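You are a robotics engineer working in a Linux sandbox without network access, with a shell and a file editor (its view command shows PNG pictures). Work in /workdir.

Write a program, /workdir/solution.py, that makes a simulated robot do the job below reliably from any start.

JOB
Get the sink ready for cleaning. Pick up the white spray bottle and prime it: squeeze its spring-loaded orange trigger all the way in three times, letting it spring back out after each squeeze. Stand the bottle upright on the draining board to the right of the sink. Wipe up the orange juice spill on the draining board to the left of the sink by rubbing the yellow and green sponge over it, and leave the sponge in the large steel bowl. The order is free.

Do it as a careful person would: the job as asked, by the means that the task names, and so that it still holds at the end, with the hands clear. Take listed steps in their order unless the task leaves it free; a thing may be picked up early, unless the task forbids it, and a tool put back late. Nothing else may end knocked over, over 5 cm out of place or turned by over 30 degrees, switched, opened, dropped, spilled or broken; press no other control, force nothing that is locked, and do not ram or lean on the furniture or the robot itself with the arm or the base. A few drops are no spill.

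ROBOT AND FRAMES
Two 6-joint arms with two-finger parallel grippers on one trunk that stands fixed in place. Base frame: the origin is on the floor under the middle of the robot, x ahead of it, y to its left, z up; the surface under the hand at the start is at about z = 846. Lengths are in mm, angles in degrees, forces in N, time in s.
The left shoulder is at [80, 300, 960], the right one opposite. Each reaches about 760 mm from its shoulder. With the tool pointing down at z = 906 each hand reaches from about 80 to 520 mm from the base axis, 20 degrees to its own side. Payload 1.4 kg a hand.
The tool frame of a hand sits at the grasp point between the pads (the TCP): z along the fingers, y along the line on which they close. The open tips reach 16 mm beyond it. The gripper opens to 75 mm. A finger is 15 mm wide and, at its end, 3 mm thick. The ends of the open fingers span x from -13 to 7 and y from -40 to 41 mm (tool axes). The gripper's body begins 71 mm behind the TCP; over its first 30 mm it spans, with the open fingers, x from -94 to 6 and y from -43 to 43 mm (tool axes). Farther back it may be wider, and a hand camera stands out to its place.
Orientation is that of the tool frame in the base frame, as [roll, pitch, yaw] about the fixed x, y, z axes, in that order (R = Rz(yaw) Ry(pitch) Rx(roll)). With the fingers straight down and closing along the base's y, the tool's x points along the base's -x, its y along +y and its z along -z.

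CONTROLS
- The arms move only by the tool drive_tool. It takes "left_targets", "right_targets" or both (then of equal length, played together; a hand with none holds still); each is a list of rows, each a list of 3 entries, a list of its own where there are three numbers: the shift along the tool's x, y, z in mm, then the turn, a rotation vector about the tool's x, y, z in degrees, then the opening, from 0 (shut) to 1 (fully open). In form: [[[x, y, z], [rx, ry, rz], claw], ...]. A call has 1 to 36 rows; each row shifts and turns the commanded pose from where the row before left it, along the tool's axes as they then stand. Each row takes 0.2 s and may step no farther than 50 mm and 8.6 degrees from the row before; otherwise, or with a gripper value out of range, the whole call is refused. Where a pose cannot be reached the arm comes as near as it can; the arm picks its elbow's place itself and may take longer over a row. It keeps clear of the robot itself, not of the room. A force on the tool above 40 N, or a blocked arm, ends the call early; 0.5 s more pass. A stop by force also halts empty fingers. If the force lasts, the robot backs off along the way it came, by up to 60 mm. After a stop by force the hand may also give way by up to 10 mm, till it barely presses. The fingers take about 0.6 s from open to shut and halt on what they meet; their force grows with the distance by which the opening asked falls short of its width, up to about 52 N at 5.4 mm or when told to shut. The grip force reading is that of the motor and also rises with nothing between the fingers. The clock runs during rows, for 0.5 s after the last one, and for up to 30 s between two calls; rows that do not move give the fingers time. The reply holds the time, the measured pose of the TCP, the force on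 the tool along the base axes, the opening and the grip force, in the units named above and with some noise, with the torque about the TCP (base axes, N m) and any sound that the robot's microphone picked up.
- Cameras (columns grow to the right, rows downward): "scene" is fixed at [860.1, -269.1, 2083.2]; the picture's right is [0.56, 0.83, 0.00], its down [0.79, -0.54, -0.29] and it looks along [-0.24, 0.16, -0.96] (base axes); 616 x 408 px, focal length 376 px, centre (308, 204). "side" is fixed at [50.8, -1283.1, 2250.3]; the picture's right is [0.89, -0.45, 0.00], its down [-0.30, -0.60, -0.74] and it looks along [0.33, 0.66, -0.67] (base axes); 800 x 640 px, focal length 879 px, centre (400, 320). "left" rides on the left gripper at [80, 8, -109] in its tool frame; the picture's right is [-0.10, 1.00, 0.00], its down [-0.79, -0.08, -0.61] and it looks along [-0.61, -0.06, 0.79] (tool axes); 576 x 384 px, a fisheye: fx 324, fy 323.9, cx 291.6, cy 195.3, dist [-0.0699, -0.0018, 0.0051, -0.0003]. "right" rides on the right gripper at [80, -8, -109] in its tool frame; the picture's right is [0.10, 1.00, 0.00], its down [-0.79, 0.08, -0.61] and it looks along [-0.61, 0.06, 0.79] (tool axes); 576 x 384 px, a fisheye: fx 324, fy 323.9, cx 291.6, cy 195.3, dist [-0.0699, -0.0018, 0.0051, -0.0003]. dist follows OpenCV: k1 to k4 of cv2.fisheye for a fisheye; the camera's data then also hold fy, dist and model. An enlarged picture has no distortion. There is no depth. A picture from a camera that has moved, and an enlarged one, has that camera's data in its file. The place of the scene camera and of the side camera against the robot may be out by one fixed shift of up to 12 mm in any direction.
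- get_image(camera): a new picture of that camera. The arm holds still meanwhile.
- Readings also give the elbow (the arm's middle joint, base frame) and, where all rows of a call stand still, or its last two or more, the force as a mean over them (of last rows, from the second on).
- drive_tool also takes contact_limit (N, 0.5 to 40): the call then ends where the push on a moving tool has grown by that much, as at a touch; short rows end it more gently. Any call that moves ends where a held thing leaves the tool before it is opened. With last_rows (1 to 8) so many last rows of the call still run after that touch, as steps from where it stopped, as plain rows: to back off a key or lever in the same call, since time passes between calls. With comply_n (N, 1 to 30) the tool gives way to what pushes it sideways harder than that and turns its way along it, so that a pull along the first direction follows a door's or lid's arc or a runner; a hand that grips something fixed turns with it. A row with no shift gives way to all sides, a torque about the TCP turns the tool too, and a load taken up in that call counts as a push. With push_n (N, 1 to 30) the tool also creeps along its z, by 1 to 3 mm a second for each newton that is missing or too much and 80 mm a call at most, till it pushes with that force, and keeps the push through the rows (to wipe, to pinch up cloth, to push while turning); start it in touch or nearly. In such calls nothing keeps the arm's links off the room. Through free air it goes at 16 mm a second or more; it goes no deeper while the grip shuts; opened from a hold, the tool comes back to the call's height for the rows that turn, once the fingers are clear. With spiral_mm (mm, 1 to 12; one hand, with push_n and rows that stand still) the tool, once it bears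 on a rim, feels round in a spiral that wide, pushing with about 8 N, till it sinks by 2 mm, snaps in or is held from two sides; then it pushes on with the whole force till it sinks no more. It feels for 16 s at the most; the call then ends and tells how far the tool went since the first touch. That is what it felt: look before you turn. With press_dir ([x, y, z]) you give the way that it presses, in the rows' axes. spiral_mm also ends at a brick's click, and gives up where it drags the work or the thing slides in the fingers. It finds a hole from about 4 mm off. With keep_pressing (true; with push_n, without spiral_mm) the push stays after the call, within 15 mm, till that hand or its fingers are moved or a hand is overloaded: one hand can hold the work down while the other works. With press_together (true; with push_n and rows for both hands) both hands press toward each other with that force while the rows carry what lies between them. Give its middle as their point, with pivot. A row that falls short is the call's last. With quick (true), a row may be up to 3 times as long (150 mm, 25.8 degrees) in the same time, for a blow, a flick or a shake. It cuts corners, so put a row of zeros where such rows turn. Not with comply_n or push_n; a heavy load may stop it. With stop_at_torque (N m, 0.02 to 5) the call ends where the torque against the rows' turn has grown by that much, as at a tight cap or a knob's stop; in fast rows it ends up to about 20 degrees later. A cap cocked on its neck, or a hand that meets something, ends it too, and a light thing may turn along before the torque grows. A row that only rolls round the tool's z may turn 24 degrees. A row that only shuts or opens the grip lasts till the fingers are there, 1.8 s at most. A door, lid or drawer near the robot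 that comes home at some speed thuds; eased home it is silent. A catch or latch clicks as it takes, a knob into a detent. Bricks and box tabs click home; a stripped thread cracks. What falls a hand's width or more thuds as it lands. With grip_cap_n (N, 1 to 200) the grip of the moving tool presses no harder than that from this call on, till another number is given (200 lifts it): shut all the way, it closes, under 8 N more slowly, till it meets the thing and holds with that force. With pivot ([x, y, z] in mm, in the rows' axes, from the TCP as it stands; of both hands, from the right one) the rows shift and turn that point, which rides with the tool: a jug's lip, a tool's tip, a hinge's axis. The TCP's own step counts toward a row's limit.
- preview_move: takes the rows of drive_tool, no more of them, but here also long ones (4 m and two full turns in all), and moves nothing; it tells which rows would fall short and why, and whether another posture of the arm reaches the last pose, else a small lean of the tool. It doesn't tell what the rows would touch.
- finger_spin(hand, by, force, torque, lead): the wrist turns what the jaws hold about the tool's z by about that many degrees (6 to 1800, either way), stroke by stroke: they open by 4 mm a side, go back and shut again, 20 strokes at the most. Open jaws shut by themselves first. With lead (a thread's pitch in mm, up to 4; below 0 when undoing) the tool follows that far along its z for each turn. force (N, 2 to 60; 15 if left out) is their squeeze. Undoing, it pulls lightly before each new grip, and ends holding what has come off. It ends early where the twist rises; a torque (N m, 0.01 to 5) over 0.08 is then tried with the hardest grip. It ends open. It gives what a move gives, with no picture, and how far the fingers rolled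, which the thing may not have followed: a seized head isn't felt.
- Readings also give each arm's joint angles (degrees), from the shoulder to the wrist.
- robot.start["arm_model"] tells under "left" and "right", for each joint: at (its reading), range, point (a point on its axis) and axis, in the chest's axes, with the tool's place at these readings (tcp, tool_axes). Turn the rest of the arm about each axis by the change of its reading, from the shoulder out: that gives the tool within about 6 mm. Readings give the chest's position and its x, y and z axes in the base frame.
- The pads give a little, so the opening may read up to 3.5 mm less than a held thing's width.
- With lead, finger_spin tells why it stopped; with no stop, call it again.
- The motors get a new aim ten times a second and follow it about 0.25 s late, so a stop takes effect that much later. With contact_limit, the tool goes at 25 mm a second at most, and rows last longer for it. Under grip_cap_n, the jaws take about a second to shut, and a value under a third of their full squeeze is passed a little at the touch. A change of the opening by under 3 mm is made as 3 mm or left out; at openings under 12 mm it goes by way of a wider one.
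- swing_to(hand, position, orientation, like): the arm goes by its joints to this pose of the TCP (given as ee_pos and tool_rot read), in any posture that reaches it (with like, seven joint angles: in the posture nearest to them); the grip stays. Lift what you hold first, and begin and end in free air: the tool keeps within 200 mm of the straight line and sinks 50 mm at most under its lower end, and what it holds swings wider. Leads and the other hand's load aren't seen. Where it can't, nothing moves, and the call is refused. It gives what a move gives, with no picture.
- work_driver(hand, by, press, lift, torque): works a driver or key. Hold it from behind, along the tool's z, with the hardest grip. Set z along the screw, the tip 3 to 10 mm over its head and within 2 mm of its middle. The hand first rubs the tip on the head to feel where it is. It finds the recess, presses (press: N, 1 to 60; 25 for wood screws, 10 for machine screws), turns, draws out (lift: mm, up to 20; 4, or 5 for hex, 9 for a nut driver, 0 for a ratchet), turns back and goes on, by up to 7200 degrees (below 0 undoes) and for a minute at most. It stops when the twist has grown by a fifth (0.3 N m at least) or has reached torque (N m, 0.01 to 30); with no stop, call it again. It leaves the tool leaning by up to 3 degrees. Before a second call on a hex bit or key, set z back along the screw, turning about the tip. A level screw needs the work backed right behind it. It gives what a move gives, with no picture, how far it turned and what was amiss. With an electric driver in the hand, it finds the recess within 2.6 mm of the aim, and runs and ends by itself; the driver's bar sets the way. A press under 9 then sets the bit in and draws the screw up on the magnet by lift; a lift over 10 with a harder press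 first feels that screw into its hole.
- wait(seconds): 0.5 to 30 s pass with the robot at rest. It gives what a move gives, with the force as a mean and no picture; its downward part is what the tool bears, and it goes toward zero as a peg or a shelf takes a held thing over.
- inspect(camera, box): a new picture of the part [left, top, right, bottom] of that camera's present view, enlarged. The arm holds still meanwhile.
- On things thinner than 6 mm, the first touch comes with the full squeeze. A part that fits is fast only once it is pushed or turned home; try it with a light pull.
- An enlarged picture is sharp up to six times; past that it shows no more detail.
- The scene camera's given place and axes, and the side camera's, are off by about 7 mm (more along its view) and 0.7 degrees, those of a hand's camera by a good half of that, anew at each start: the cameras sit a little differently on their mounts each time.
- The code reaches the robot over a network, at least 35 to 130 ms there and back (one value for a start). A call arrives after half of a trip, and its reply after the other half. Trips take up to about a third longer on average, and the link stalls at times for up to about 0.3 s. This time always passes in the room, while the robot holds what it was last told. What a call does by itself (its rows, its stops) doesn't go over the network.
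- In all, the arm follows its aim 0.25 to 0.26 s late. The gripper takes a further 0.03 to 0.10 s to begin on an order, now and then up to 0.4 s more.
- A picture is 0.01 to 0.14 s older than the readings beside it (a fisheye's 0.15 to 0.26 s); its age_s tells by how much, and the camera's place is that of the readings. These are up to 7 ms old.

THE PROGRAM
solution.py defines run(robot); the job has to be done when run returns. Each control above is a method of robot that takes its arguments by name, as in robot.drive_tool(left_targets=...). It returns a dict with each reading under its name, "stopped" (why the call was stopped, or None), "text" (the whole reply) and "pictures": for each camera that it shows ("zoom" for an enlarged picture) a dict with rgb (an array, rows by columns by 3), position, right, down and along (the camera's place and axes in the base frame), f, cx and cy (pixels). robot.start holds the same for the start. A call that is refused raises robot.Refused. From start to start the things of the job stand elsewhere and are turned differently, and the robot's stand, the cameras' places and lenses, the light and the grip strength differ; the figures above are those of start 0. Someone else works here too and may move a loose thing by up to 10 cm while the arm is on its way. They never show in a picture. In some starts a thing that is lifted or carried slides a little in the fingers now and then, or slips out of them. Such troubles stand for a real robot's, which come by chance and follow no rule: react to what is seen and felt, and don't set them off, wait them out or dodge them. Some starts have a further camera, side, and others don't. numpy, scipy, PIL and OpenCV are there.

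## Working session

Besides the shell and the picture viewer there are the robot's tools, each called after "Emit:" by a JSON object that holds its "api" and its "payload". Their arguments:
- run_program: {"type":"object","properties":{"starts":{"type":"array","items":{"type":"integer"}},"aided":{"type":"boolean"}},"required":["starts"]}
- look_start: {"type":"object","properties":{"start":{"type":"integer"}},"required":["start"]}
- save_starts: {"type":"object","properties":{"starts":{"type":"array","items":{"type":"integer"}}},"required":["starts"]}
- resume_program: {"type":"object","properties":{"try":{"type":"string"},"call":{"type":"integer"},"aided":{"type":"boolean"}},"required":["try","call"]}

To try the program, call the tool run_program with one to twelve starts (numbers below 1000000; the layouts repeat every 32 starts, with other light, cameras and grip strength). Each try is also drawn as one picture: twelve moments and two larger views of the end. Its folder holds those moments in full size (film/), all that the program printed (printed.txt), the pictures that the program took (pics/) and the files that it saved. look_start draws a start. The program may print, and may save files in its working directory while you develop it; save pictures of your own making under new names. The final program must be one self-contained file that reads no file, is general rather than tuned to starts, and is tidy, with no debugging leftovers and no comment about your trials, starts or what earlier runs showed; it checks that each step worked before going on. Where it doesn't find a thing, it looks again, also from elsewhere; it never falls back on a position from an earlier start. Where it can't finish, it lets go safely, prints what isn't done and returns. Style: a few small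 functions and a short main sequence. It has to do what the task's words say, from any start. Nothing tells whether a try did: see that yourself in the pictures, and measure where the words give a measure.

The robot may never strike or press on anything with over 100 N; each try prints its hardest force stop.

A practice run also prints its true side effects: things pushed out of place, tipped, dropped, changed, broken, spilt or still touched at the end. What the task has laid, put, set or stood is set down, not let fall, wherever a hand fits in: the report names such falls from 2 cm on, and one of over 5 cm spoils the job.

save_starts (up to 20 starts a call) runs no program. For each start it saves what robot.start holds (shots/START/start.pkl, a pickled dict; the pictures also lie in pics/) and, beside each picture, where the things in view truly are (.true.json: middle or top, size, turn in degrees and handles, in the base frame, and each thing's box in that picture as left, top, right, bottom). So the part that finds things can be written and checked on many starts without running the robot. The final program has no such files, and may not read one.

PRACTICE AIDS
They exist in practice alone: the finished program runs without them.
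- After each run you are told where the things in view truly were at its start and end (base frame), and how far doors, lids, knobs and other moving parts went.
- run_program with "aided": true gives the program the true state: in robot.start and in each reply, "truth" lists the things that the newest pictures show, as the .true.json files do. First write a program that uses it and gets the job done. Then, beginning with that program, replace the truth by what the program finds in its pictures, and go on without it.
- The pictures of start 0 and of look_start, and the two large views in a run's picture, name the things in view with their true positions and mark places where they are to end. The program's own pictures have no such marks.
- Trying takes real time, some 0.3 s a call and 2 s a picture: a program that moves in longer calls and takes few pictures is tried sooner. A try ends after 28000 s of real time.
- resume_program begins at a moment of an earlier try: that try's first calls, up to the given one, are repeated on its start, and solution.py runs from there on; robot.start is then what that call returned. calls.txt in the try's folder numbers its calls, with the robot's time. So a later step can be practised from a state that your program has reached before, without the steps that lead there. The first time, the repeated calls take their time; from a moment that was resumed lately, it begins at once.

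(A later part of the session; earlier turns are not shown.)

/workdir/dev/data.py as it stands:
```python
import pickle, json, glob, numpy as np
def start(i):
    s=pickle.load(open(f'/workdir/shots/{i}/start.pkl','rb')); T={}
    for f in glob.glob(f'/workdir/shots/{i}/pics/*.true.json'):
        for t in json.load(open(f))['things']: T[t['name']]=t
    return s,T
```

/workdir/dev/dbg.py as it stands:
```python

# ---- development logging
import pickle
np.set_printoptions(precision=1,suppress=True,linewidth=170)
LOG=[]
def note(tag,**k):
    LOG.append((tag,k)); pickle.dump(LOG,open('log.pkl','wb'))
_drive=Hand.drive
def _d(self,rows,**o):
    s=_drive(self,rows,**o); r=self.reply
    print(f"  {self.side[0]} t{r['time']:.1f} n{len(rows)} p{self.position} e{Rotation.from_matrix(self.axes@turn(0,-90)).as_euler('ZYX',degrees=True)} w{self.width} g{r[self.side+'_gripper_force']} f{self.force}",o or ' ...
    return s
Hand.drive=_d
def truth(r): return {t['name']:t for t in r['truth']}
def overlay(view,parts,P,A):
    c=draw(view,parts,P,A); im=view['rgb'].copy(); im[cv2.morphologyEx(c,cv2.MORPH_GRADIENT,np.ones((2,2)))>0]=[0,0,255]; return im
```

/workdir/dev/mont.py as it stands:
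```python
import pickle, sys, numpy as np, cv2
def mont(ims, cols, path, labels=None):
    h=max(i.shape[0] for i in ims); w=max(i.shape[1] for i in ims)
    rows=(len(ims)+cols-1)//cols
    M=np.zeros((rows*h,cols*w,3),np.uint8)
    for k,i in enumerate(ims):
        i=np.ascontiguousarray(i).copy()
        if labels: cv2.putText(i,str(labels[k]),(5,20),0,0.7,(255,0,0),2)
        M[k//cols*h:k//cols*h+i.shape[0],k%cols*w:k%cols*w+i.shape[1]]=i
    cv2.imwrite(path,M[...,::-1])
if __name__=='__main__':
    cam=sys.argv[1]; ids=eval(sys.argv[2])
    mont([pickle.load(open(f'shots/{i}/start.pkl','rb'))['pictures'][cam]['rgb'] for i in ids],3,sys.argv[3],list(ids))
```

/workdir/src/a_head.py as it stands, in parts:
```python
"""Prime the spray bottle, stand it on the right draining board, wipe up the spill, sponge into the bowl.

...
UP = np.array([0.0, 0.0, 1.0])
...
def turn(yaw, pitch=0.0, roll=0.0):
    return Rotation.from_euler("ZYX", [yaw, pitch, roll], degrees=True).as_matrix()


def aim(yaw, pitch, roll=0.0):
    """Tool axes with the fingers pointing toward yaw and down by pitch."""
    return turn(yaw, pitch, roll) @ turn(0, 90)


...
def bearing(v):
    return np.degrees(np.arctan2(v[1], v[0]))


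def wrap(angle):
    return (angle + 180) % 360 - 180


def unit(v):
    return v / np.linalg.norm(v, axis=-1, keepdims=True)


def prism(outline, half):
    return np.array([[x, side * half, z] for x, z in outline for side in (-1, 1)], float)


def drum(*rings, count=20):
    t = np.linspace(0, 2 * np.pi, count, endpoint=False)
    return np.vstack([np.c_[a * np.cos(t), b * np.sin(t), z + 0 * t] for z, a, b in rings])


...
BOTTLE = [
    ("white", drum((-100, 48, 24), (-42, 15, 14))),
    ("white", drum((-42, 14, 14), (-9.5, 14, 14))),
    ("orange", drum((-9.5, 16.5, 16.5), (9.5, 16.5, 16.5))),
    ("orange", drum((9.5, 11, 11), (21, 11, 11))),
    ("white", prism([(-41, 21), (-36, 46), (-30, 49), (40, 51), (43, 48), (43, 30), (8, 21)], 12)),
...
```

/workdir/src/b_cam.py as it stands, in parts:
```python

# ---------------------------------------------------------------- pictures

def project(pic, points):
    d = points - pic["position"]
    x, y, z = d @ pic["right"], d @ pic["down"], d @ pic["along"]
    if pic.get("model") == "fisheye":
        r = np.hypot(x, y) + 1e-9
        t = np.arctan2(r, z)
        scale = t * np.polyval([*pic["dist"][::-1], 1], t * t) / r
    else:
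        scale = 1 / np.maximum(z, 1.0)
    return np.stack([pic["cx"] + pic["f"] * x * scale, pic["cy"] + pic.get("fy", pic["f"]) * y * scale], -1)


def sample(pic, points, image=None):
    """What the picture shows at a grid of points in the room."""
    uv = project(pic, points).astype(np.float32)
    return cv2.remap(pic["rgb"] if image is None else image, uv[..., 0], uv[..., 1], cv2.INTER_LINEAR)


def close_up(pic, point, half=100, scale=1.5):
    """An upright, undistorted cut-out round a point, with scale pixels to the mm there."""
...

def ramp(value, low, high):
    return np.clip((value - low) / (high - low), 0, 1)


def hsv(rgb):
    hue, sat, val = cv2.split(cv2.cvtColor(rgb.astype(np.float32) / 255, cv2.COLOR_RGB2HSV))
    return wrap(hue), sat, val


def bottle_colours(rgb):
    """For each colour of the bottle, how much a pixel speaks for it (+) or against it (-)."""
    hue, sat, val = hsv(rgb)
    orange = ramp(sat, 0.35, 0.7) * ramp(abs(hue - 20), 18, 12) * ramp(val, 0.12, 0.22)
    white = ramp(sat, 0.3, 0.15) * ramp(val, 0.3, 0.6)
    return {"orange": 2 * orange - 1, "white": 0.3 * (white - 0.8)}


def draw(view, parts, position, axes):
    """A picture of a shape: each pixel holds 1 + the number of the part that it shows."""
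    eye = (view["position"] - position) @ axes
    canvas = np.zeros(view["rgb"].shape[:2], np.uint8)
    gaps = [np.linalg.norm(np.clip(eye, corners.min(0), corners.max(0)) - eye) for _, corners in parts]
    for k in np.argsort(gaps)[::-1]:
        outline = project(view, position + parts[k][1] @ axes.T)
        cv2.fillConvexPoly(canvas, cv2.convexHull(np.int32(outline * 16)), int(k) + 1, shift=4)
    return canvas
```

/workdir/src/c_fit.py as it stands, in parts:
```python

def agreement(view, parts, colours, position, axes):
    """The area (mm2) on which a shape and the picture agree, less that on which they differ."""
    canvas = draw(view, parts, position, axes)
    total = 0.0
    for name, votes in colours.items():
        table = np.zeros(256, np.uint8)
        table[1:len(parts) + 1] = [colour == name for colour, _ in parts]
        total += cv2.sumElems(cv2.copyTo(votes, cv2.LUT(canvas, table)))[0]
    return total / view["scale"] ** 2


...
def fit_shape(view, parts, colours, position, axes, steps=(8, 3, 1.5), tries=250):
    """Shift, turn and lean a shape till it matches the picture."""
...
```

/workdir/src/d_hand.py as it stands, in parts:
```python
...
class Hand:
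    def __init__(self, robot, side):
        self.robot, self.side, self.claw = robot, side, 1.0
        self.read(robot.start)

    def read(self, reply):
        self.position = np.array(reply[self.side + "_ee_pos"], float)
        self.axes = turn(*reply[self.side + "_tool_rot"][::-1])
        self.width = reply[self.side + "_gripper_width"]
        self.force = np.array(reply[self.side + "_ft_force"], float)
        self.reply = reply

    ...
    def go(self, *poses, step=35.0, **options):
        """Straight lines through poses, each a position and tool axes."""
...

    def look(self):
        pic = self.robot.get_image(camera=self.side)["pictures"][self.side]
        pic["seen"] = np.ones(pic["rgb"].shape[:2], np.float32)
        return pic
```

View /workdir/dev/m.png

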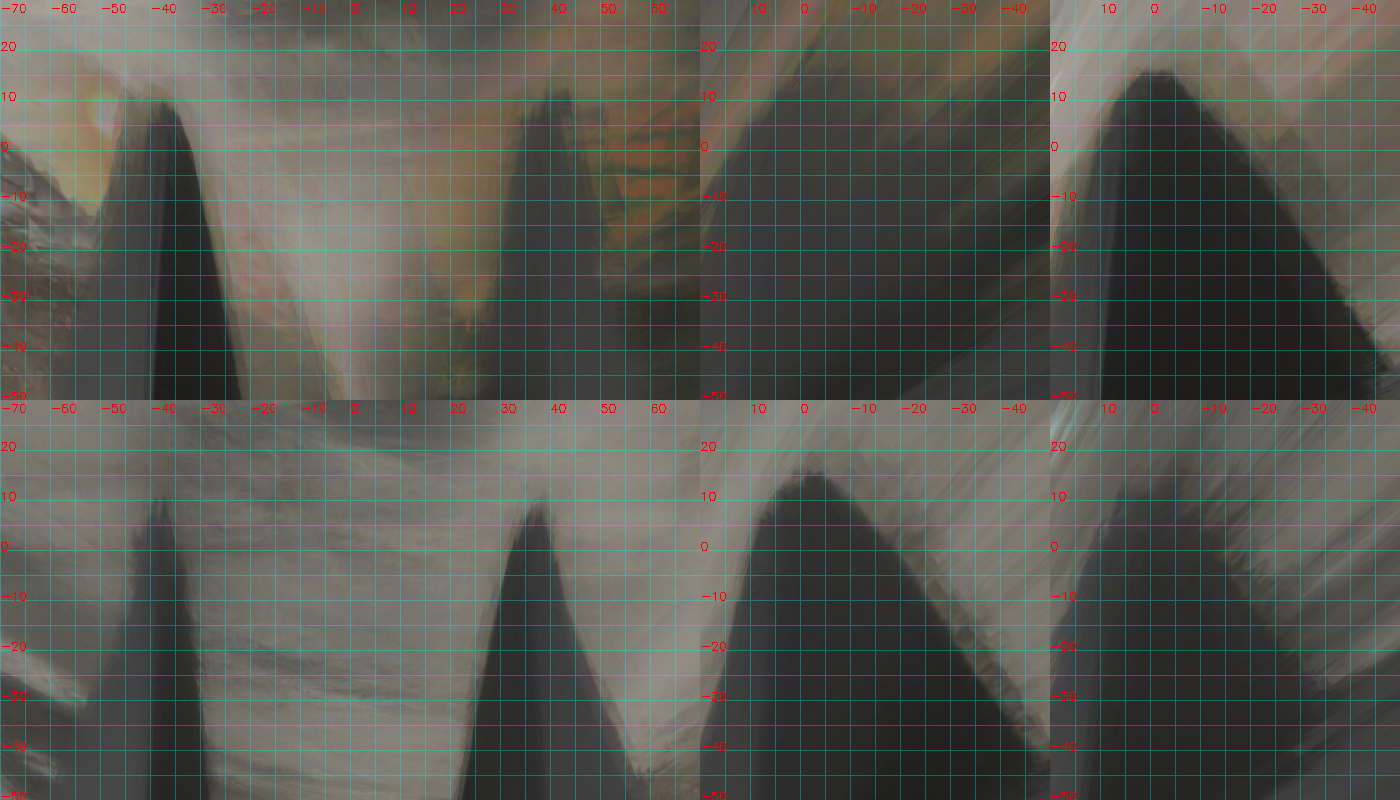

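```bash
cd /workdir; cat >> src/c_fit.py <<'E'


def edge(start, end, across, count):
    """Pairs of points along a line, one on its brighter side and one on its darker side."""
    line = np.linspace(start, end, count)
    return np.stack([line + across, line - across], 1)


def lattice(half, step):
    return np.array(list(itertools.product(*[np.arange(-h, h + step / 2, step) for h in half])))


def match_edges(pics, pairs, shifts, signed=True):
    """The shift at which pairs of points best straddle edges in the pictures, and how well (0 to 1)."""
    scores = np.zeros(len(shifts))
    for pic in pics:
        light = np.log(cv2.GaussianBlur(pic["rgb"].mean(2).astype(np.float32), (0, 0), 0.7) + 10)
        light[pic["seen"] < 0.5] = np.nan
        for first in range(0, len(shifts), 2000):
            some = shifts[first:first + 2000, None]
            step = np.nan_to_num(sample(pic, pairs[:, 0] + some, light) - sample(pic, pairs[:, 1] + some, light))
            scores[first:first + 2000] += np.tanh(3 * (step if signed else abs(step))).mean(1) / len(pics)
    return shifts[scores.argmax()], scores.max()
E
sed -i 's/cv2.INTER_LINEAR)$/cv2.INTER_LINEAR,\n                     borderMode=cv2.BORDER_REPLICATE)/' src/b_cam.py
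cat > dev/t.py <<'E'
import pickle,sys,time,glob,os; sys.path.insert(0,'dev')
exec(open('src/a_head.py').read()+open('src/b_cam.py').read()+open('src/c_fit.py').read())
from mont import mont
from data import start
np.set_printoptions(precision=1,suppress=True,linewidth=150)
def sink_edges(w):
    return np.vstack([edge([-257,-520,0],[-257,540,0],[-w,0,0],40),edge([-305,-520,0],[-305,580,0],[w,0,0],40),
      edge([-250,555,0],[-80,555,0],[0,w,0],15),edge([-290,600,0],[-80,600,0],[0,-w,0],15),
      edge([-250,-530,0],[290,-530,0],[0,-w,0],30),edge([-280,-571,0],[290,-571,0],[0,w,0],30),
      edge([303,-520,0],[303,200,0],[w,0,0],30)])
FE=np.vstack([e for s in(-1,1) for e in (edge([-5,37.5*s,14],[-30,37.5*s,-21],[0,-s,0],15),edge([7,40.5*s,8],[7,50.5*s,-21],[0,s,0],15),edge([0,38*s,16],[2,40*s,14],[1,0,1.5],5))])
E=[];C=[]
for i in sorted(int(os.path.basename(p)) for p in glob.glob('shots/*')):
    s,T=start(i); out=[i]
    b=np.array(T['right draining board']['top'])+[0,385,2]
    t0=time.time()
    for cam in('scene','side'):
        if cam not in s['pictures']: continue
        pic=s['pictures'][cam]; pic['seen']=np.ones(pic['rgb'].shape[:2],np.float32)
        c,sc=match_edges([pic],sink_edges(12),np.array([630,20,848])+lattice((120,180,36),12))
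        c,sc=match_edges([pic],sink_edges(6),c+lattice((20,20,20),4))
        out+=[c-b,round(sc,2)]; E.append([cam=='side',*(c-b),sc])
    for side in('left','right'):
        pic=s['pictures'][side]; pic['seen']=np.ones(pic['rgb'].shape[:2],np.float32); p=np.array(s[side+'_ee_pos']); R=turn(*s[side+'_tool_rot'][::-1])
        c,sc=match_edges([pic],p+FE@R.T,lattice((7,7,7),.7)@R.T); out+=[c@R,round(sc,2)]; C.append([side=='right',*(c@R),sc])
    if i<14 or out[2]<.45: print(*out,round(time.time()-t0,1))
for X in(E,C):
  X=np.array(X)
  for k in(0,1): x=X[X[:,0]==k,1:]*[1,1,1,100]; print(x.mean(0),x.std(0),x.min(0),x.max(0))
E
python3 dev/t.py && echo ok
```

```text
0 [-1.  8. 32.] 0.67 [-25.  -8.  32.] 0.65 [ 1.4  2.1 -6.3] 0.45 [-4.2 -2.1  0.7] 0.78 1.1
1 [5. 2. 8.] 0.75 [-3. 10.  0.] 0.71 [ 4.2  1.4 -7. ] 0.67 [-7.  -1.4  7. ] 0.51 1.0
2 [ 45. -18.  16.] 0.55 [-7. -2. 24.] 0.71 [-4.9  0.   1.4] 0.48 [-4.9 -2.1 -2.8] 0.72 0.9
3 [ -7. -12.  12.] 0.71 [-15.   0.  -8.] 0.67 [-4.9  0.   4.9] 0.4 [-1.4 -1.4  0.7] 0.76 0.9
4 [  3.  18. -12.] 0.63 [-1. -2. 32.] 0.57 [-4.9  1.4 -0.7] 0.55 [-5.6  2.1 -2.1] 0.71 1.0
5 [15. -2. 12.] 0.78 [-13. -10.  32.] 0.71 [ 0.   4.2 -1.4] 0.55 [ 0.7 -1.4 -7. ] 0.71 1.0
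6 [-15. -14.  40.] 0.68 [-3. -2. 16.] 0.75 [-2.8 -4.9  3.5] 0.55 [-3.5  1.4  5.6] 0.65 0.9
7 [-3.  6. 20.] 0.77 [-11.  50.  -4.] 0.58 [-1.4 -1.4  0.7] 0.58 [-0.7 -2.1  1.4] 0.7 0.9
8 [ 3. 36.  4.] 0.69 [-5. 16. 16.] 0.64 [-0.7 -4.9 -2.8] 0.65 [-5.6  0.7 -2.1] 0.66 0.9
9 [-11.  -8.  20.] 0.7 [ 5. 12.  8.] 0.76 [-6.3  1.4  2.8] 0.51 [-4.9  0.   4.9] 0.67 0.9
10 [ 1.  4. -4.] 0.8 [-11.  12.  12.] 0.78 [ 4.2  1.4 -1.4] 0.45 [-4.9  1.4  4.2] 0.77 0.9
11 [13. 14. 12.] 0.65 [-3.  6. 32.] 0.7 [ 0.7  0.  -4.9] 0.58 [0.7 2.8 1.4] 0.69 1.0
12 [  7. -10.  12.] 0.78 [-17.  -2.  16.] 0.62 [-6.3  0.   7. ] 0.62 [ 4.9  2.8 -7. ] 0.67 1.0
13 [11.  2.  8.] 0.68 [ 7. 10. 16.] 0.58 [-2.8  0.   1.4] 0.56 [ 0.7  2.1 -7. ] 0.71 1.0
[-3.5  4.4 11.5 69.9] [13.2 10.  11.4  7.7] [-31.  -18.  -20.   45.3] [45.  36.  40.  83.8]
[-6.   5.6 13.1 68.9] [ 8.5 12.  11.6  9.1] [-41.  -12.  -20.   40.4] [ 9.  54.  44.  84.5]
[-2.  -0.1  1.2 52.9] [3.4 2.9 3.9 7.6] [-7.  -7.  -7.  40.1] [ 4.2  7.   7.  71.9]
[-1.9 -0.4 -0.8 69.8] [3.4 2.5 4.2 4.9] [-7.  -5.6 -7.  50.7] [ 6.3  4.2  7.  80.4]
ok
```

```bash
cd /workdir; python3 - <<'E'
s=open('src/a_head.py').read()
s+='''
# The sponge lying flat, foam up or scouring pad up: origin in its middle, x along its length.
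SPONGES = [[(colour, prism([(-45, low), (45, low), (45, high), (-45, high)], 30))
            for colour, low, high in (("yellow", -13 * up, 6 * up), ("green", 6 * up, 13 * up))] for up in (1, -1)]

# The face of a finger that grips, as x and z of the tool.
FINGER = np.array([(7, 12), (2, 16), (-5, 15), (-37, -28), (-94, -60), (7, -60)], float)
'''
open('src/a_head.py','w').write(s)
s=open('src/b_cam.py').read()
a=s.index('def hsv'); b=s.index('def draw')
s=s[:a]+'''def hsv(rgb):
    smooth = cv2.GaussianBlur(rgb.astype(np.float32), (0, 0), 0.7) + 2
    hue, sat, val = cv2.split(cv2.cvtColor(smooth / 257, cv2.COLOR_RGB2HSV))
    return wrap(hue), sat, val


def bottle_colours(view):
    """For each colour of the bottle, how much a pixel speaks for it (+) or against it (-)."""
    hue, sat, val = hsv(view["rgb"])
    orange = ramp(sat, 0.38, 0.66) * ramp(abs(hue - 18), 21, 15) * ramp(val, 0.05, 0.09)
    white = ramp(sat, 0.3, 0.15) * ramp(val, 0.3, 0.6)
    return {"orange": (2 * orange - 1) * view["seen"], "white": 0.15 * (white - 0.8) * view["seen"]}


'''+s[b:]
open('src/b_cam.py','w').write(s)
s=open('src/d_hand.py').read()
s=s.replace('''        self.read(robot.start)
''','''        self.lens_error = np.zeros(3)
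        self.read(robot.start)
''')
s=s[:s.index('    def look')]+'''    def look(self):
        """A picture from the hand's camera, with the hand itself marked as hiding the view."""
        pic = picture(self.robot, self.side)
        pic["position"] = pic["position"] + self.axes @ self.lens_error
        hull = [prism([(9, -58), (9, -90), (-94, -90), (-94, -58)], 60)]
        for side in (-1, 1):
            inner = np.insert(FINGER, 1, side * (self.width / 2 - 1), axis=1)
            hull.append(np.vstack([inner, inner + np.outer(10 - 0.33 * FINGER[:, 1], [0, side, 0])]))
        for part in hull:
            dense = np.linspace(part[:, None], part[None], 6).reshape(-1, 3)
            cv2.fillConvexPoly(pic["seen"], cv2.convexHull(np.int32(project(pic, self.position + dense @ self.axes.T))), 0)
        return pic

    def calibrate(self):
        """Find from the open fingertips how the camera sits on its mount."""
        pic = picture(self.robot, self.side)
        pairs = np.vstack([line for s in (-1, 1) for line in (
            edge([-5, 37.5 * s, 14], [-30, 37.5 * s, -21], [0, -s, 0], 15),
            edge([7, 40.5 * s, 8], [7, 50.5 * s, -21], [0, s, 0], 15),
            edge([0, 38 * s, 16], [2, 40 * s, 14], [1, 0, 1.5], 5))])
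        shifts = lattice((8, 8), 0.4) @ np.array([[0, 1, 0], [0.83, 0, 0.56]]) @ self.axes.T
        shift, score = match_edges([pic], self.position + pairs @ self.axes.T, shifts)
        if score > 0.35:
            self.lens_error = -shift @ self.axes
'''
open('src/d_hand.py','w').write(s)
s=open('src/b_cam.py').read()
s=s.replace('def project','''def picture(robot, camera):
    pic = dict(robot.get_image(camera=camera)["pictures"][camera])
    pic["seen"] = np.pad(np.ones(np.subtract(pic["rgb"].shape[:2], 2), np.float32), 1)
    return pic


def project''',1)
open('src/b_cam.py','w').write(s)
E
cat > src/e_find.py <<'E'


# ---------------------------------------------------------------- finding things

def sink_edges(width):
    """Edges of the sink's bright frame: origin on the top, over the middle of the basin."""
    return np.vstack([
        edge([-257, -520, 8], [-257, 540, 8], [-width, 0, 0], 40), edge([-305, -520, 8], [-305, 580, 8], [width, 0, 0], 40),
        edge([-250, 555, 8], [-80, 555, 8], [0, width, 0], 15), edge([-290, 600, 8], [-80, 600, 8], [0, -width, 0], 15),
        edge([-250, -530, 12], [290, -530, 12], [0, -width, 0], 30), edge([-280, -571, 12], [290, -571, 12], [0, width, 0], 30),
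        edge([303, -520, 20], [303, 200, 20], [width, 0, 0], 30)])


def find_sink(pics):
    rough, _ = match_edges(pics, sink_edges(12), [630, 20, 848] + lattice((120, 180, 36), 12))
    return match_edges(pics, sink_edges(6), rough + lattice((20, 20, 20), 4))
E
cat > dev/e4.py <<'E'
def run(robot):
    L=Hand(robot,'left'); R=Hand(robot,'right')
    L.go((L.position+[-60,0,25],L.axes),(np.array([280,300,1020]),aim(0,60)))
    R.go((R.position+[-20,0,60],R.axes),(np.array([280,-300,1020]),aim(0,60)))
    R.read(R.reply); L.read(R.reply)
    pic=picture(robot,'scene'); sink,sc=find_sink([pic]); note('scene',pic=pic,sink=sink,sc=sc); sink[2]=0
    L.go((sink+[-250,400,990],aim(5,70))); L.calibrate(); note('sponge',pic=L.look(),hp=L.position,ha=L.axes,le=L.lens_error)
    L.go((sink+[-230,400,1150],aim(5,40))); L.calibrate(); note('bowl',pic=L.look(),hp=L.position,ha=L.axes,le=L.lens_error)
    L.go((sink+[-190,130,1060],aim(-30,50))); L.calibrate(); note('lb',pic=L.look(),hp=L.position,ha=L.axes,le=L.lens_error)
    L.go((np.array([280,300,1020]),aim(0,60)))
    R.calibrate(); le=R.lens_error
    R.go((sink+[-190,-110,1060],aim(30,50))); R.calibrate(); note('rb',pic=R.look(),hp=R.position,ha=R.axes,le=R.lens_error,le0=le)
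E
cat > dev/build.sh <<'E'
cd /workdir; cat src/[a-y]_*.py dev/dbg.py $1 > solution.py; python3 -m py_compile solution.py
E
cat >> dev/dbg.py <<'E'
import builtins
_out=[]
def print(*a,**k):
    _out.append(' '.join(str(x) for x in a)); open('dbg.txt','w').write('\n'.join(_out)+'\n')
E
sh dev/build.sh dev/e4.py
```

```text
(no output)
```

Emit:
{"api": "run_program", "payload": {"starts": [1,2,4,6,8,9]}}

```text
start 1: the program ran to its end; ended at 16 s after 17 calls; force stops 0; side effects: sponge was laid on the spill, not wiped over it; picture: runs/007_start1/film.png
truly, at the start (base frame, mm): spray bottle middle [457.0, 8.0, 832.0], turned 90.0 degrees; spray bottle trigger middle [457.0, -28.0, 922.0], turned to -0.0 degrees (shut 0.0, open 20.0); right draining board top [605.0, -435.0, 846.0], turned -90.0 degrees; sponge middle [376.0, 363.0, 862.0]; large steel bowl middle [675.0, 371.0, 919.0], turned -90.0 degrees; stop cock middle [203.0, 552.0, 1160.0], turned to 90.0 degrees (shut 0.0, open 90.0); black cupboard door middle [321.0, 231.0, 473.0], turned to 0.0 degrees (shut 0.0, open 92.0); white cupboard door middle [321.0, -311.0, 473.0], turned to 0.0 degrees (shut 0.0, open 110.0)
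truly, at the end (base frame, mm): spray bottle middle [457.0, 8.0, 832.0], turned 90.0 degrees; spray bottle trigger middle [457.0, -28.0, 922.0], turned to -0.0 degrees (shut 0.0, open 20.0); right draining board top [605.0, -435.0, 846.0], turned -90.0 degrees; sponge middle [376.0, 363.0, 862.0]; large steel bowl middle [675.0, 371.0, 919.0], turned -90.0 degrees; stop cock middle [203.0, 552.0, 1160.0], turned to 90.0 degrees (shut 0.0, open 90.0)
truly, parts that move: spray bottle trigger turns from 0 (shut) to 20 (open) degrees: -0 at the start, -0 to -0 on the way, -0 at the end; stop cock turns from 0 (shut) to 90 (open) degrees: 90 at the start, 90 to 90 on the way, 90 at the end; black cupboard door turns from 0 (shut) to 92 (open) degrees: 0 at the start, 0 to 0 on the way, 0 at the end; white cupboard door turns from 0 (shut) to 110 (open) degrees: 0 at the start, 0 to 0 on the way, 0 at the end

start 2: the program ran to its end; ended at 18 s after 17 calls; force stops 0; side effects: sponge was laid on the spill, not wiped over it; picture: runs/007_start2/film.png
truly, at the start (base frame, mm): spray bottle middle [462.0, 108.0, 832.0], turned -120.0 degrees; spray bottle trigger middle [481.0, 140.0, 922.0], turned to -0.0 degrees (shut 0.0, open 20.0); right draining board top [605.0, -335.0, 846.0], turned -90.0 degrees; sponge middle [413.0, 546.0, 863.0]; large steel bowl middle [675.0, 471.0, 919.0], turned -90.0 degrees; black cupboard door middle [321.0, 331.0, 473.0], turned to 0.0 degrees (shut 0.0, open 92.0); white cupboard door middle [321.0, -211.0, 473.0], turned to 0.0 degrees (shut 0.0, open 110.0)
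truly, at the end (base frame, mm): spray bottle middle [462.0, 108.0, 832.0], turned -120.0 degrees; spray bottle trigger middle [481.0, 140.0, 922.0], turned to -0.0 degrees (shut 0.0, open 20.0); right draining board top [605.0, -335.0, 846.0], turned -90.0 degrees; sponge middle [413.0, 546.0, 863.0]; large steel bowl middle [675.0, 471.0, 919.0], turned -90.0 degrees; stop cock middle [203.0, 652.0, 1160.0], turned to 90.0 degrees (shut 0.0, open 90.0)
truly, parts that move: spray bottle trigger turns from 0 (shut) to 20 (open) degrees: -0 at the start, -0 to -0 on the way, -0 at the end; black cupboard door turns from 0 (shut) to 92 (open) degrees: 0 at the start, 0 to 0 on the way, 0 at the end; white cupboard door turns from 0 (shut) to 110 (open) degrees: 0 at the start, 0 to 0 on the way, 0 at the end; stop cock turns from 0 (shut) to 90 (open) degrees: 90 at the start, 90 to 90 on the way, 90 at the end

start 4: the program ran to its end; ended at 18 s after 17 calls; force stops 0; side effects: sponge was laid on the spill, not wiped over it; picture: runs/007_start4/film.png
truly, at the start (base frame, mm): spray bottle middle [692.0, 110.0, 832.0], turned -159.0 degrees; spray bottle trigger middle [726.0, 123.0, 922.0], turned to -0.0 degrees (shut 0.0, open 20.0); right draining board top [655.0, -335.0, 846.0], turned -90.0 degrees; sponge middle [435.0, 556.0, 863.0]; large steel bowl middle [710.0, 477.0, 919.0], turned 0.0 degrees; black cupboard door middle [371.0, 331.0, 473.0], turned to 0.0 degrees (shut 0.0, open 92.0); white cupboard door middle [371.0, -211.0, 473.0], turned to 0.0 degrees (shut 0.0, open 110.0)
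truly, at the end (base frame, mm): spray bottle middle [692.0, 110.0, 832.0], turned -159.0 degrees; spray bottle trigger middle [726.0, 123.0, 922.0], turned to -0.0 degrees (shut 0.0, open 20.0); right draining board top [655.0, -335.0, 846.0], turned -90.0 degrees; sponge middle [435.0, 556.0, 863.0]; large steel bowl middle [710.0, 477.0, 919.0], turned 0.0 degrees; stop cock middle [253.0, 652.0, 1160.0], turned to 90.0 degrees (shut 0.0, open 90.0)
truly, parts that move: spray bottle trigger turns from 0 (shut) to 20 (open) degrees: -0 at the start, -0 to -0 on the way, -0 at the end; black cupboard door turns from 0 (shut) to 92 (open) degrees: 0 at the start, 0 to 0 on the way, 0 at the end; white cupboard door turns from 0 (shut) to 110 (open) degrees: 0 at the start, 0 to 0 on the way, 0 at the end; stop cock turns from 0 (shut) to 90 (open) degrees: 90 at the start, 90 to 90 on the way, 90 at the end

start 6: the program ran to its end; ended at 16 s after 17 calls; force stops 0; side effects: sponge was laid on the spill, not wiped over it; picture: runs/007_start6/film.png
truly, at the start (base frame, mm): spray bottle middle [580.0, -54.0, 832.0], turned 138.0 degrees; spray bottle trigger middle [607.0, -78.0, 922.0], turned to -0.0 degrees (shut 0.0, open 20.0); right draining board top [605.0, -435.0, 846.0], turned -90.0 degrees; sponge middle [397.0, 443.0, 863.0]; large steel bowl middle [675.0, 371.0, 919.0], turned -90.0 degrees; black cupboard door middle [321.0, 231.0, 473.0], turned to 0.0 degrees (shut 0.0, open 92.0); white cupboard door middle [321.0, -311.0, 473.0], turned to 0.0 degrees (shut 0.0, open 110.0)
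truly, at the end (base frame, mm): spray bottle middle [580.0, -54.0, 832.0], turned 138.0 degrees; spray bottle trigger middle [607.0, -78.0, 922.0], turned to -0.0 degrees (shut 0.0, open 20.0); right draining board top [605.0, -435.0, 846.0], turned -90.0 degrees; sponge middle [397.0, 443.0, 863.0]; large steel bowl middle [675.0, 371.0, 919.0], turned -90.0 degrees
truly, parts that move: spray bottle trigger turns from 0 (shut) to 20 (open) degrees: -0 at the start, -0 to -0 on the way, -0 at the end; black cupboard door turns from 0 (shut) to 92 (open) degrees: 0 at the start, 0 to 0 on the way, 0 at the end; white cupboard door turns from 0 (shut) to 110 (open) degrees: 0 at the start, 0 to 0 on the way, 0 at the end

start 8: the program ran to its end; ended at 17 s after 17 calls; force stops 0; side effects: sponge was laid on the spill, not wiped over it; picture: runs/007_start8/film.png
truly, at the start (base frame, mm): spray bottle middle [620.0, 104.0, 832.0], turned 28.0 degrees; spray bottle trigger middle [587.0, 87.0, 922.0], turned to -0.0 degrees (shut 0.0, open 20.0); right draining board top [655.0, -285.0, 846.0], turned -90.0 degrees; sponge middle [467.0, 526.0, 863.0]; large steel bowl middle [725.0, 521.0, 919.0], turned -90.0 degrees; black cupboard door middle [371.0, 381.0, 473.0], turned to 0.0 degrees (shut 0.0, open 92.0); white cupboard door middle [371.0, -161.0, 473.0], turned to 0.0 degrees (shut 0.0, open 110.0)
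truly, at the end (base frame, mm): spray bottle middle [620.0, 104.0, 832.0], turned 28.0 degrees; spray bottle trigger middle [587.0, 87.0, 922.0], turned to -0.0 degrees (shut 0.0, open 20.0); right draining board top [655.0, -285.0, 846.0], turned -90.0 degrees; sponge middle [467.0, 526.0, 863.0]; large steel bowl middle [725.0, 521.0, 919.0], turned -90.0 degrees; stop cock middle [253.0, 702.0, 1160.0], turned to 90.0 degrees (shut 0.0, open 90.0)
truly, parts that move: spray bottle trigger turns from 0 (shut) to 20 (open) degrees: -0 at the start, -0 to -0 on the way, -0 at the end; black cupboard door turns from 0 (shut) to 92 (open) degrees: 0 at the start, 0 to 0 on the way, 0 at the end; white cupboard door turns from 0 (shut) to 110 (open) degrees: 0 at the start, 0 to 0 on the way, 0 at the end; stop cock turns from 0 (shut) to 90 (open) degrees: 90 at the start, 90 to 90 on the way, 90 at the end

start 9: the program ran to its end; ended at 17 s after 17 calls; force stops 0; side effects: sponge was laid on the spill, not wiped over it; picture: runs/007_start9/film.png
truly, at the start (base frame, mm): spray bottle middle [499.0, 27.0, 832.0], turned 89.0 degrees; spray bottle trigger middle [498.0, -10.0, 922.0], turned to -0.0 degrees (shut 0.0, open 20.0); right draining board top [605.0, -285.0, 846.0], turned -90.0 degrees; sponge middle [395.0, 599.0, 863.0]; large steel bowl middle [675.0, 521.0, 919.0], turned -90.0 degrees; black cupboard door middle [321.0, 381.0, 473.0], turned to 0.0 degrees (shut 0.0, open 92.0); white cupboard door middle [321.0, -161.0, 473.0], turned to 0.0 degrees (shut 0.0, open 110.0)
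truly, at the end (base frame, mm): spray bottle middle [499.0, 27.0, 832.0], turned 89.0 degrees; spray bottle trigger middle [498.0, -10.0, 922.0], turned to -0.0 degrees (shut 0.0, open 20.0); right draining board top [605.0, -285.0, 846.0], turned -90.0 degrees; sponge middle [395.0, 599.0, 863.0]; large steel bowl middle [675.0, 521.0, 919.0], turned -90.0 degrees; stop cock middle [203.0, 702.0, 1160.0], turned to 90.0 degrees (shut 0.0, open 90.0)
truly, parts that move: spray bottle trigger turns from 0 (shut) to 20 (open) degrees: -0 at the start, -0 to -0 on the way, -0 at the end; black cupboard door turns from 0 (shut) to 92 (open) degrees: 0 at the start, 0 to 0 on the way, 0 at the end; white cupboard door turns from 0 (shut) to 110 (open) degrees: 0 at the start, 0 to 0 on the way, 0 at the end; stop cock turns from 0 (shut) to 90 (open) degrees: 90 at the start, 90 to 90 on the way, 90 at the end
```

```bash
cd /workdir; cat > dev/t.py <<'E'
import pickle,sys,time,glob,os; sys.path.insert(0,'dev')
import numpy as np, cv2
from mont import mont
from data import start
np.set_printoptions(precision=1,suppress=True,linewidth=150)
ims=[]
for i in (1,2,4,6,8,9):
    L=dict(pickle.load(open(f'runs/007_start{i}/log.pkl','rb'))); s,T=start(i)
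    print(i,L['scene']['sink']-T['right draining board']['top']-[0,385,2],round(L['scene']['sc'],2),[L[k]['le'] for k in('sponge','bowl','lb','rb')],L['rb']['le0'])
    if i in (1,4,6,8):
      for k in('sponge','bowl','lb','rb'):
        p=L[k]['pic']; im=p['rgb'].copy(); im[cv2.morphologyEx(p['seen'],cv2.MORPH_GRADIENT,np.ones((2,2)))>0]=[0,255,0]; ims.append(cv2.resize(im[::-1,::-1],None,fx=.7,fy=.7,interpolation=cv2.INTER_AREA))
mont(ims,4,'dev/m.png')
E
python3 dev/t.py && echo ok
```

```text
1 [   5.    2. -848.] 0.85 [array([-3.3,  1.6, -2.2]), array([-0.3,  1.6, -0.2]), array([-1.3, -1.2, -0.9]), array([6.6, 0.8, 4.5])] [5.  4.  3.4]
2 [  25.  -10. -848.] 0.61 [array([ 4. , -0.4,  2.7]), array([ 3.7, -0.4,  2.5]), array([ 3.7, -0.4,  2.5]), array([5. , 2. , 3.4])] [5.3 2.4 3.6]
4 [   7.   14. -848.] 0.69 [array([ 4.3, -1.6,  2.9]), array([ 3.7, -2. ,  2.5]), array([ 4. , -0.8,  2.7]), array([ 6. , -2.4,  4. ])] [ 6. -2.  4.]
6 [   1.    6. -848.] 0.6 [array([-0. ,  3.2, -0. ]), array([0.7, 2.8, 0.4]), array([0.3, 1.2, 0.2]), array([ 3.7, -0.8,  2.5])] [ 2.  -0.8  1.3]
8 [   3.   36. -848.] 0.9 [array([-0. ,  4.4, -0. ]), array([2.3, 6.8, 1.6]), array([1. , 4.4, 0.7]), array([ 6.3, -0. ,  4.3])] [ 6.  -0.4  4. ]
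9 [ -11.   -4. -848.] 0.76 [array([ 5. , -1.6,  3.4]), array([ 5.6, -1.2,  3.8]), array([ 5.3, -1.2,  3.6]), array([3. , 0.4, 2. ])] [3.  0.8 2. ]
ok
```

View /workdir/dev/m.png

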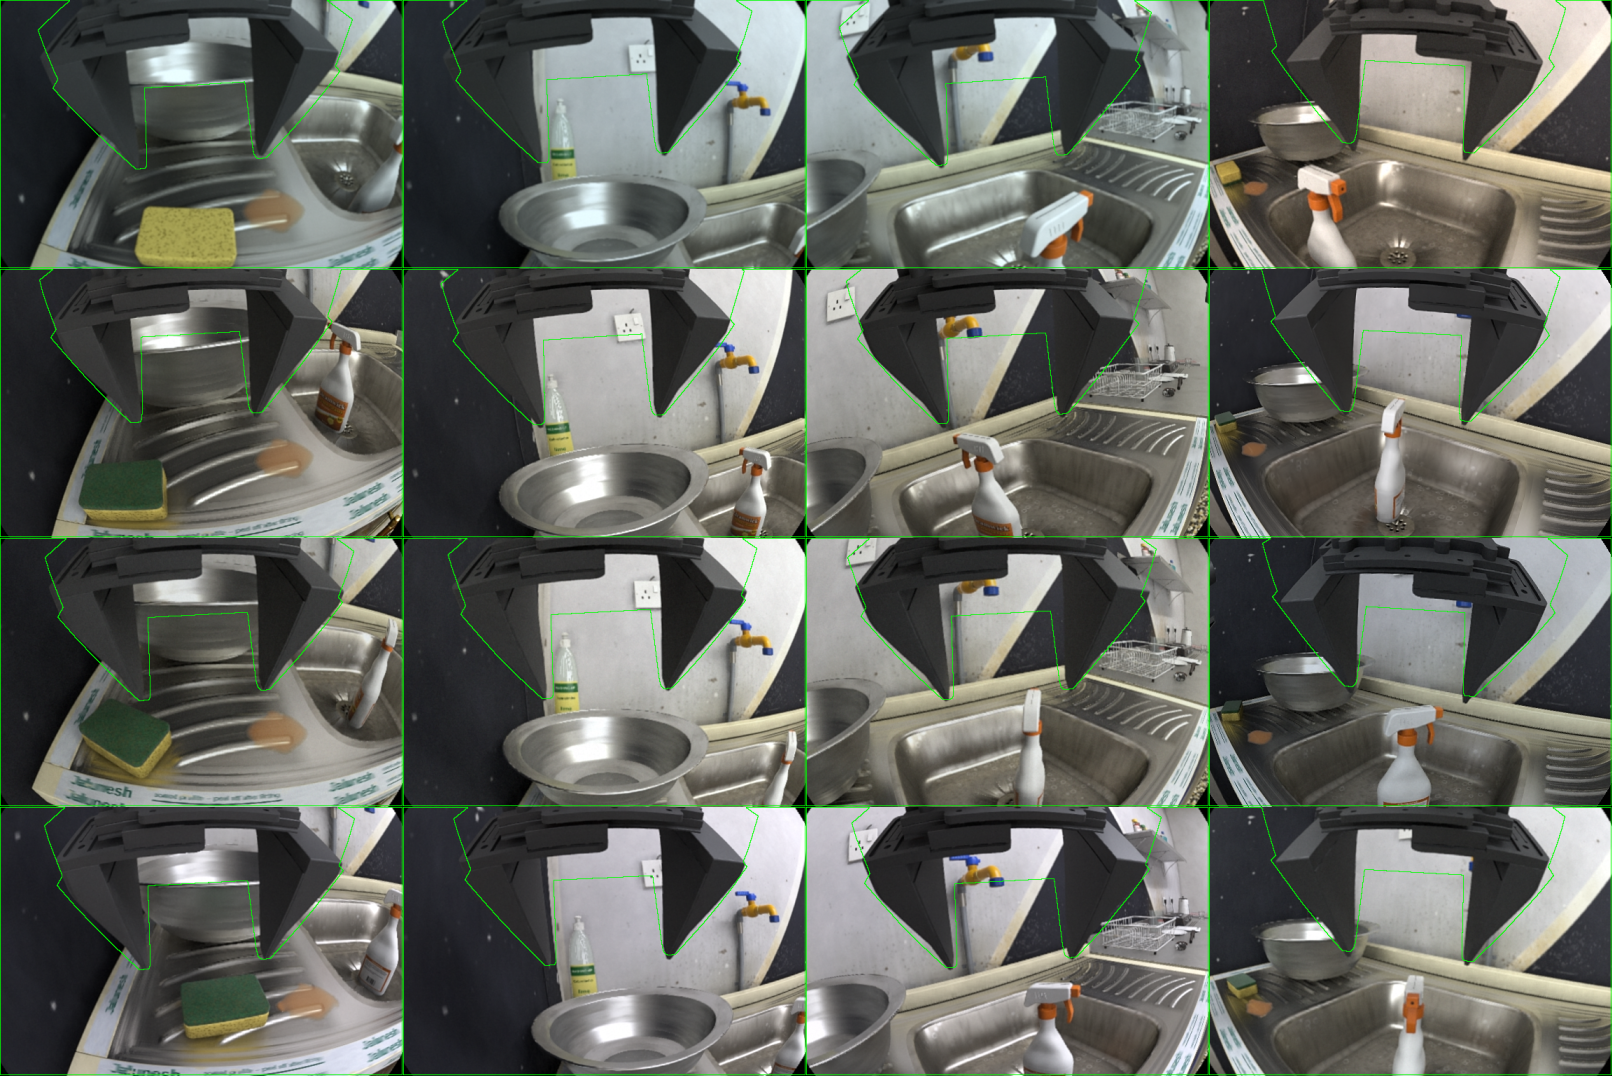

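```bash
cd /workdir; python3 - <<'E'
s=open('src/c_fit.py').read()
s=s.replace('''def edge(start''','''def slide(view, parts, colours, position, axes):
    """The shape shifted across the picture to where it matches best, with that match."""
    canvas = draw(view, parts, position, axes)
    votes = sum(cv2.filter2D(colours[name], -1, np.float32(np.isin(canvas, numbers(parts, name))),
                             borderType=cv2.BORDER_CONSTANT) for name in colours)
    _, best, _, (column, row) = cv2.minMaxLoc(votes)
    shift = (column - view["cx"]) * view["right"] + (row - view["cy"]) * view["down"]
    return best / view["scale"] ** 2, position + shift / view["scale"]


def search_shape(pic, shapes, colours_of, near, yaws):
    """The best pose near a point for any of the shapes and yaws: (match, position, axes, shape)."""
    view = close_up(pic, near, 120, 0.8)
    colours = colours_of(view)
    rough = [(*slide(view, parts, colours, near + depth * view["along"], turn(yaw)), turn(yaw), parts)
             for parts in shapes for yaw in yaws for depth in (-25, 25)]
    rough.sort(key=lambda found: -found[0])
    fine = [(*fit_shape(view, parts, colours, position, axes, (6,), 150), parts) for _, position, axes, parts in rough[:6]]
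    _, position, axes, parts = max(fine, key=lambda found: found[0])
    view = close_up(pic, position, 80, 2.5)
    return *fit_shape(view, parts, colours_of(view), position, axes, (3, 1.5)), parts


def edge(start''')
s=s.replace('''def agreement(''','''def numbers(parts, name):
    return [k + 1 for k, (colour, _) in enumerate(parts) if colour == name]


def agreement(''').replace('table[1:len(parts) + 1] = [colour == name for colour, _ in parts]','table[numbers(parts, name)] = 1')
s=s[:s.index('def match_edges')]+'''def match_edges(pic, pairs, shifts, signed=True):
    """The shift at which pairs of points best straddle edges in the picture, and how well (0 to 1).

    A shift is x, y, z and, if there are five numbers, a slope along x and along y.
    """
    light = np.log(cv2.GaussianBlur(pic["rgb"].mean(2).astype(np.float32), (0, 0), 0.7) + 10)
    light[pic["seen"] < 0.5] = np.nan
    scores = []
    for some in np.array_split(shifts, len(shifts) // 2000 + 1):
        moved = pairs + some[:, None, None, :3]
        if some.shape[1] == 5:
            moved[..., 2] += (some[:, 3:] @ pairs[:, 0, :2].T)[..., None]
        step = np.nan_to_num(sample(pic, moved[:, :, 0], light) - sample(pic, moved[:, :, 1], light))
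        scores.extend(np.tanh(3 * (step if signed else abs(step))).mean(1))
    return shifts[np.argmax(scores)], max(scores)
'''
s=s.replace('''    return np.array(list(itertools.product(*[np.arange(-h, h + step / 2, step) for h in half])))''','''    return np.array(list(itertools.product(*[np.arange(-h, h + s / 2, s) for h, s in np.broadcast(half, step)])))''')
open('src/c_fit.py','w').write(s)
s=open('src/b_cam.py').read()
s=s.replace('''def draw(''','''def sponge_colours(view):
    hue, sat, val = hsv(view["rgb"])
    green = ramp(sat, 0.15, 0.3) * ramp(abs(hue - 125), 55, 40) * ramp(val, 0.08, 0.13)
    yellow = ramp(sat, 0.28, 0.42) * ramp(abs(hue - 54), 18, 12) * ramp(val, 0.2, 0.35)
    return {"green": (2 * green - 1) * view["seen"], "yellow": 0.6 * (2 * yellow - 1) * view["seen"]}


def draw(''')
s=s.replace('''def ramp(''','''def top_view(pic, middle, half, step):
    """The picture laid on the level plane through a point; its grid holds each pixel's place."""
    grid = middle + lattice((*half, 0), step).reshape(2 * half[0] // step + 1, -1, 3)
    return dict(rgb=sample(pic, grid), seen=sample(pic, grid, pic["seen"]), grid=grid)


def ramp(''')
open('src/b_cam.py','w').write(s)
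s=open('src/e_find.py').read()
s=s.replace('pics','pic')
s+='''

def peaks(top, votes, blur, count):
    """The places where the votes in a top view lie thickest."""
    heap = ndimage.gaussian_filter(np.maximum(votes, 0), blur, mode="constant")
    summit = (heap == ndimage.maximum_filter(heap, 4 * blur)) & (heap > 0.02)
    return top["grid"][summit][np.argsort(-heap[summit])[:count]]


def find_bottle(pic, middle, half=(250, 260)):
    """The upright bottle in a level patch at the height of its collar: (match, position, axes), or None."""
    top = top_view(pic, middle, half, 2)
    found = [search_shape(pic, [BOTTLE], bottle_colours, near, range(0, 360, 15))[:3]
             for near in peaks(top, bottle_colours(top)["orange"], 8, 3)]
    return found


def find_sponge(pic, middle, half=(150, 200)):
    top = top_view(pic, middle, half, 2)
    return [search_shape(pic, SPONGES, sponge_colours, near - 13 * UP, range(0, 180, 15))
            for near in peaks(top, np.maximum(*sponge_colours(top).values()), 12, 1)]


def find_bowl(pic, near):
    """The middle of the bowl's rim, and how well the rim's two circles match."""
    def circles(middle, width):
        pairs = []
        for radius, height in ((BOWL[-1][0], 0), (172, -9)):
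            ring = drum((height, radius, radius), count=60)
            across = unit(np.cross(np.cross(UP, ring), middle + ring - pic["position"]))
            pairs.append(np.stack([ring + width * across, ring - width * across], 1))
        return np.vstack([pairs[0], pairs[1][::2]])

    best = np.r_[near, 0, 0]
    for width, half, step in ((5, (96, 96, 32, 0.08, 0.08), (12, 12, 8, 0.04, 0.04)), (2, (12, 12, 9, 0.03, 0.03), (4, 4, 3, 0.015, 0.015))):
        best, score = match_edges(pic, circles(best[:3], width), best + lattice(half, step), signed=False)
    return best, score
'''
open('src/e_find.py','w').write(s)
s=open('src/a_head.py').read()
s=s.replace('''# The face of a finger''','''# The bowl's wall as radius and height under its rim.
BOWL = np.array([(0, -141), (83, -141), (122, -116), (146, -86), (161, -52), (172, -10), (203, 0)], float)

# The face of a finger''')
open('src/a_head.py','w').write(s)
E
cat > dev/t.py <<'E'
import pickle,sys,time,glob,os; sys.path.insert(0,'dev')
exec(''.join(open(f).read() for f in sorted(glob.glob('src/[a-e]_*.py'))))
from mont import mont
from data import start
np.set_printoptions(precision=1,suppress=True,linewidth=150)
def overlay(view,parts,P,A):
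    c=draw(view,parts,P,A); im=view['rgb'].copy(); im[cv2.morphologyEx(c,cv2.MORPH_GRADIENT,np.ones((2,2)))>0]=[255,0,255]; return im
ims=[]
for i in (1,2,4,6,8,9):
    L=dict(pickle.load(open(f'runs/007_start{i}/log.pkl','rb'))); s,T=start(i); sink=L['scene']['sink']*[1,1,0]
    b=np.array(T['spray bottle']['centre'])+[0,0,85]; y=T['spray bottle']['yaw']+180
    for k in('lb','rb'):
        t0=time.time(); F=find_bottle(L[k]['pic'],sink+[0,10,922])
        print(i,k,[(round(s),P-b,round(wrap(bearing(A[:,0])-y))) for s,P,A in F],round(time.time()-t0,1))
        s,P,A=F[0]; ims.append(overlay(close_up(L[k]['pic'],P,80,1.5),BOTTLE,P,A))
    pic=L['sponge']['pic']; t0=time.time(); (s,P,A,parts),=find_sponge(pic,sink+[-180,400,876])
    C=np.array(T['sponge']['corners']); e=np.roll(C,1,0)-C; y=bearing(e[np.argmax(np.hypot(e[:,0],e[:,1]))])
    print(i,'sponge',round(s),P-T['sponge']['centre'],round(wrap(2*(bearing(A[:,0])-y))/2),round(time.time()-t0,1)); ims.append(overlay(close_up(pic,P,80,1.5),parts,P,A))
    pic=L['bowl']['pic']; t0=time.time(); B,s=find_bowl(pic,sink+[60,410,992]); bt=np.array(T['large steel bowl']['centre'])+[0,0,73]
    B2,s2=find_bowl(L['scene']['pic'],sink+[60,410,992])
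    print(i,'bowl',round(s,2),B[:3]-bt,B[3:]*57,round(time.time()-t0,1),'scene',round(s2,2),B2[:3]-bt)
    im=pic['rgb'].copy(); ring=drum((0,203,203),count=60); ring[:,2]+=ring[:,:2]@B[3:]
    for u,v in project(pic,ring+B[:3]): cv2.circle(im,(int(u),int(v)),1,(255,0,255),-1)
    ims.append(cv2.resize(im[0:200,100:460][::-1,::-1],None,fx=.67,fy=.67,interpolation=cv2.INTER_AREA))
mont(ims,8,'dev/m.png')
E
python3 dev/t.py && echo ok
```

```text
1 lb [(795, array([-5.8, -1.3,  4.2]), 2), (1351, array([-6.6, -0.9,  4.8]), 2)] 6.6
1 rb [(2167, array([14.1, 16.3, -9.9]), 3), (2448, array([13.6, 15.5, -9.2]), 3)] 6.8
1 sponge 3510 [-11.    2.9  20.1] -2 3.0
1 bowl 0.47 [-9. -1.  1.] [-0.6  2.9] 3.9 scene 0.49 [ 7. -5. -3.]
2 lb [(1419, array([  6.8, -11.5, -10.6]), -4), (1434, array([  6.3, -11.1,  -9.6]), -4)] 6.0
2 rb [(264, array([ 85.1, 135.6, -53.9]), -4), (204, array([18.5, 25.6, 15.9]), -2)] 5.7
2 sponge 4829 [-7.5  0.4  0.8] 2 2.3
2 bowl 0.44 [ 31.  31. -30.] [-1.4 -0.9] 2.7 scene 0.7 [ 27. -13.   8.]
4 lb [(713, array([  8.3,  -6.5, -16.1]), 1), (151, array([-192.1,  116. ,  -63.5]), -81), (972, array([  2.4,  -3.6, -12.6]), 0)] 7.9
4 rb [(560, array([63.9, 52.6,  0.7]), 0), (2, array([-333.4,  177.8,  106.1]), 73)] 5.5
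4 sponge 5295 [-10.2  -6.   -1.7] 5 2.3
4 bowl 0.45 [ 28.  21. -32.] [-2.3 -3.1] 3.5 scene 0.66 [ 0. 13. -8.]
6 lb [(212, array([ 12.5, -23.3,  -5.6]), -3)] 3.0
6 rb [(1320, array([  7.3,   2.5, -26.1]), 0), (1332, array([  6.8,   2.1, -25.7]), 1)] 6.0
6 sponge 4923 [-3.7  2.1 17.9] -3 2.7
6 bowl 0.47 [31. 23. -8.] [1.7 5.4] 3.1 scene 0.48 [55. 99.  5.]
8 lb [(1411, array([  0.5, -15.4, -29.1]), 5), (1407, array([ -0.5, -14.5, -28.3]), 5)] 5.5
8 rb [(1444, array([ 22.3,   9.2, -21.6]), 0)] 2.7
8 sponge 4351 [ -2.9 -12.1  -3.4] -3 2.3
8 bowl 0.51 [ -3. -15. -27.] [-2.3  0. ] 2.5 scene 0.69 [ 1. 25.  9.]
9 lb [(1035, array([ 3. , -4.6, -2. ]), 1), (1071, array([ 3.9, -5.6, -2.7]), 0)] 4.6
9 rb [(1855, array([ 7.7, 28.6,  0.2]), 0), (1802, array([ 7. , 28.1,  1.6]), 0), (19, array([-199.9,  236.8,  126.2]), -175)] 7.2
9 sponge 5098 [-0.8  3.2  5.4] -1 2.2
9 bowl 0.49 [3. 5. 1.] [-0.6  2.9] 3.4 scene 0.62 [ 3. -3. -5.]
ok
```

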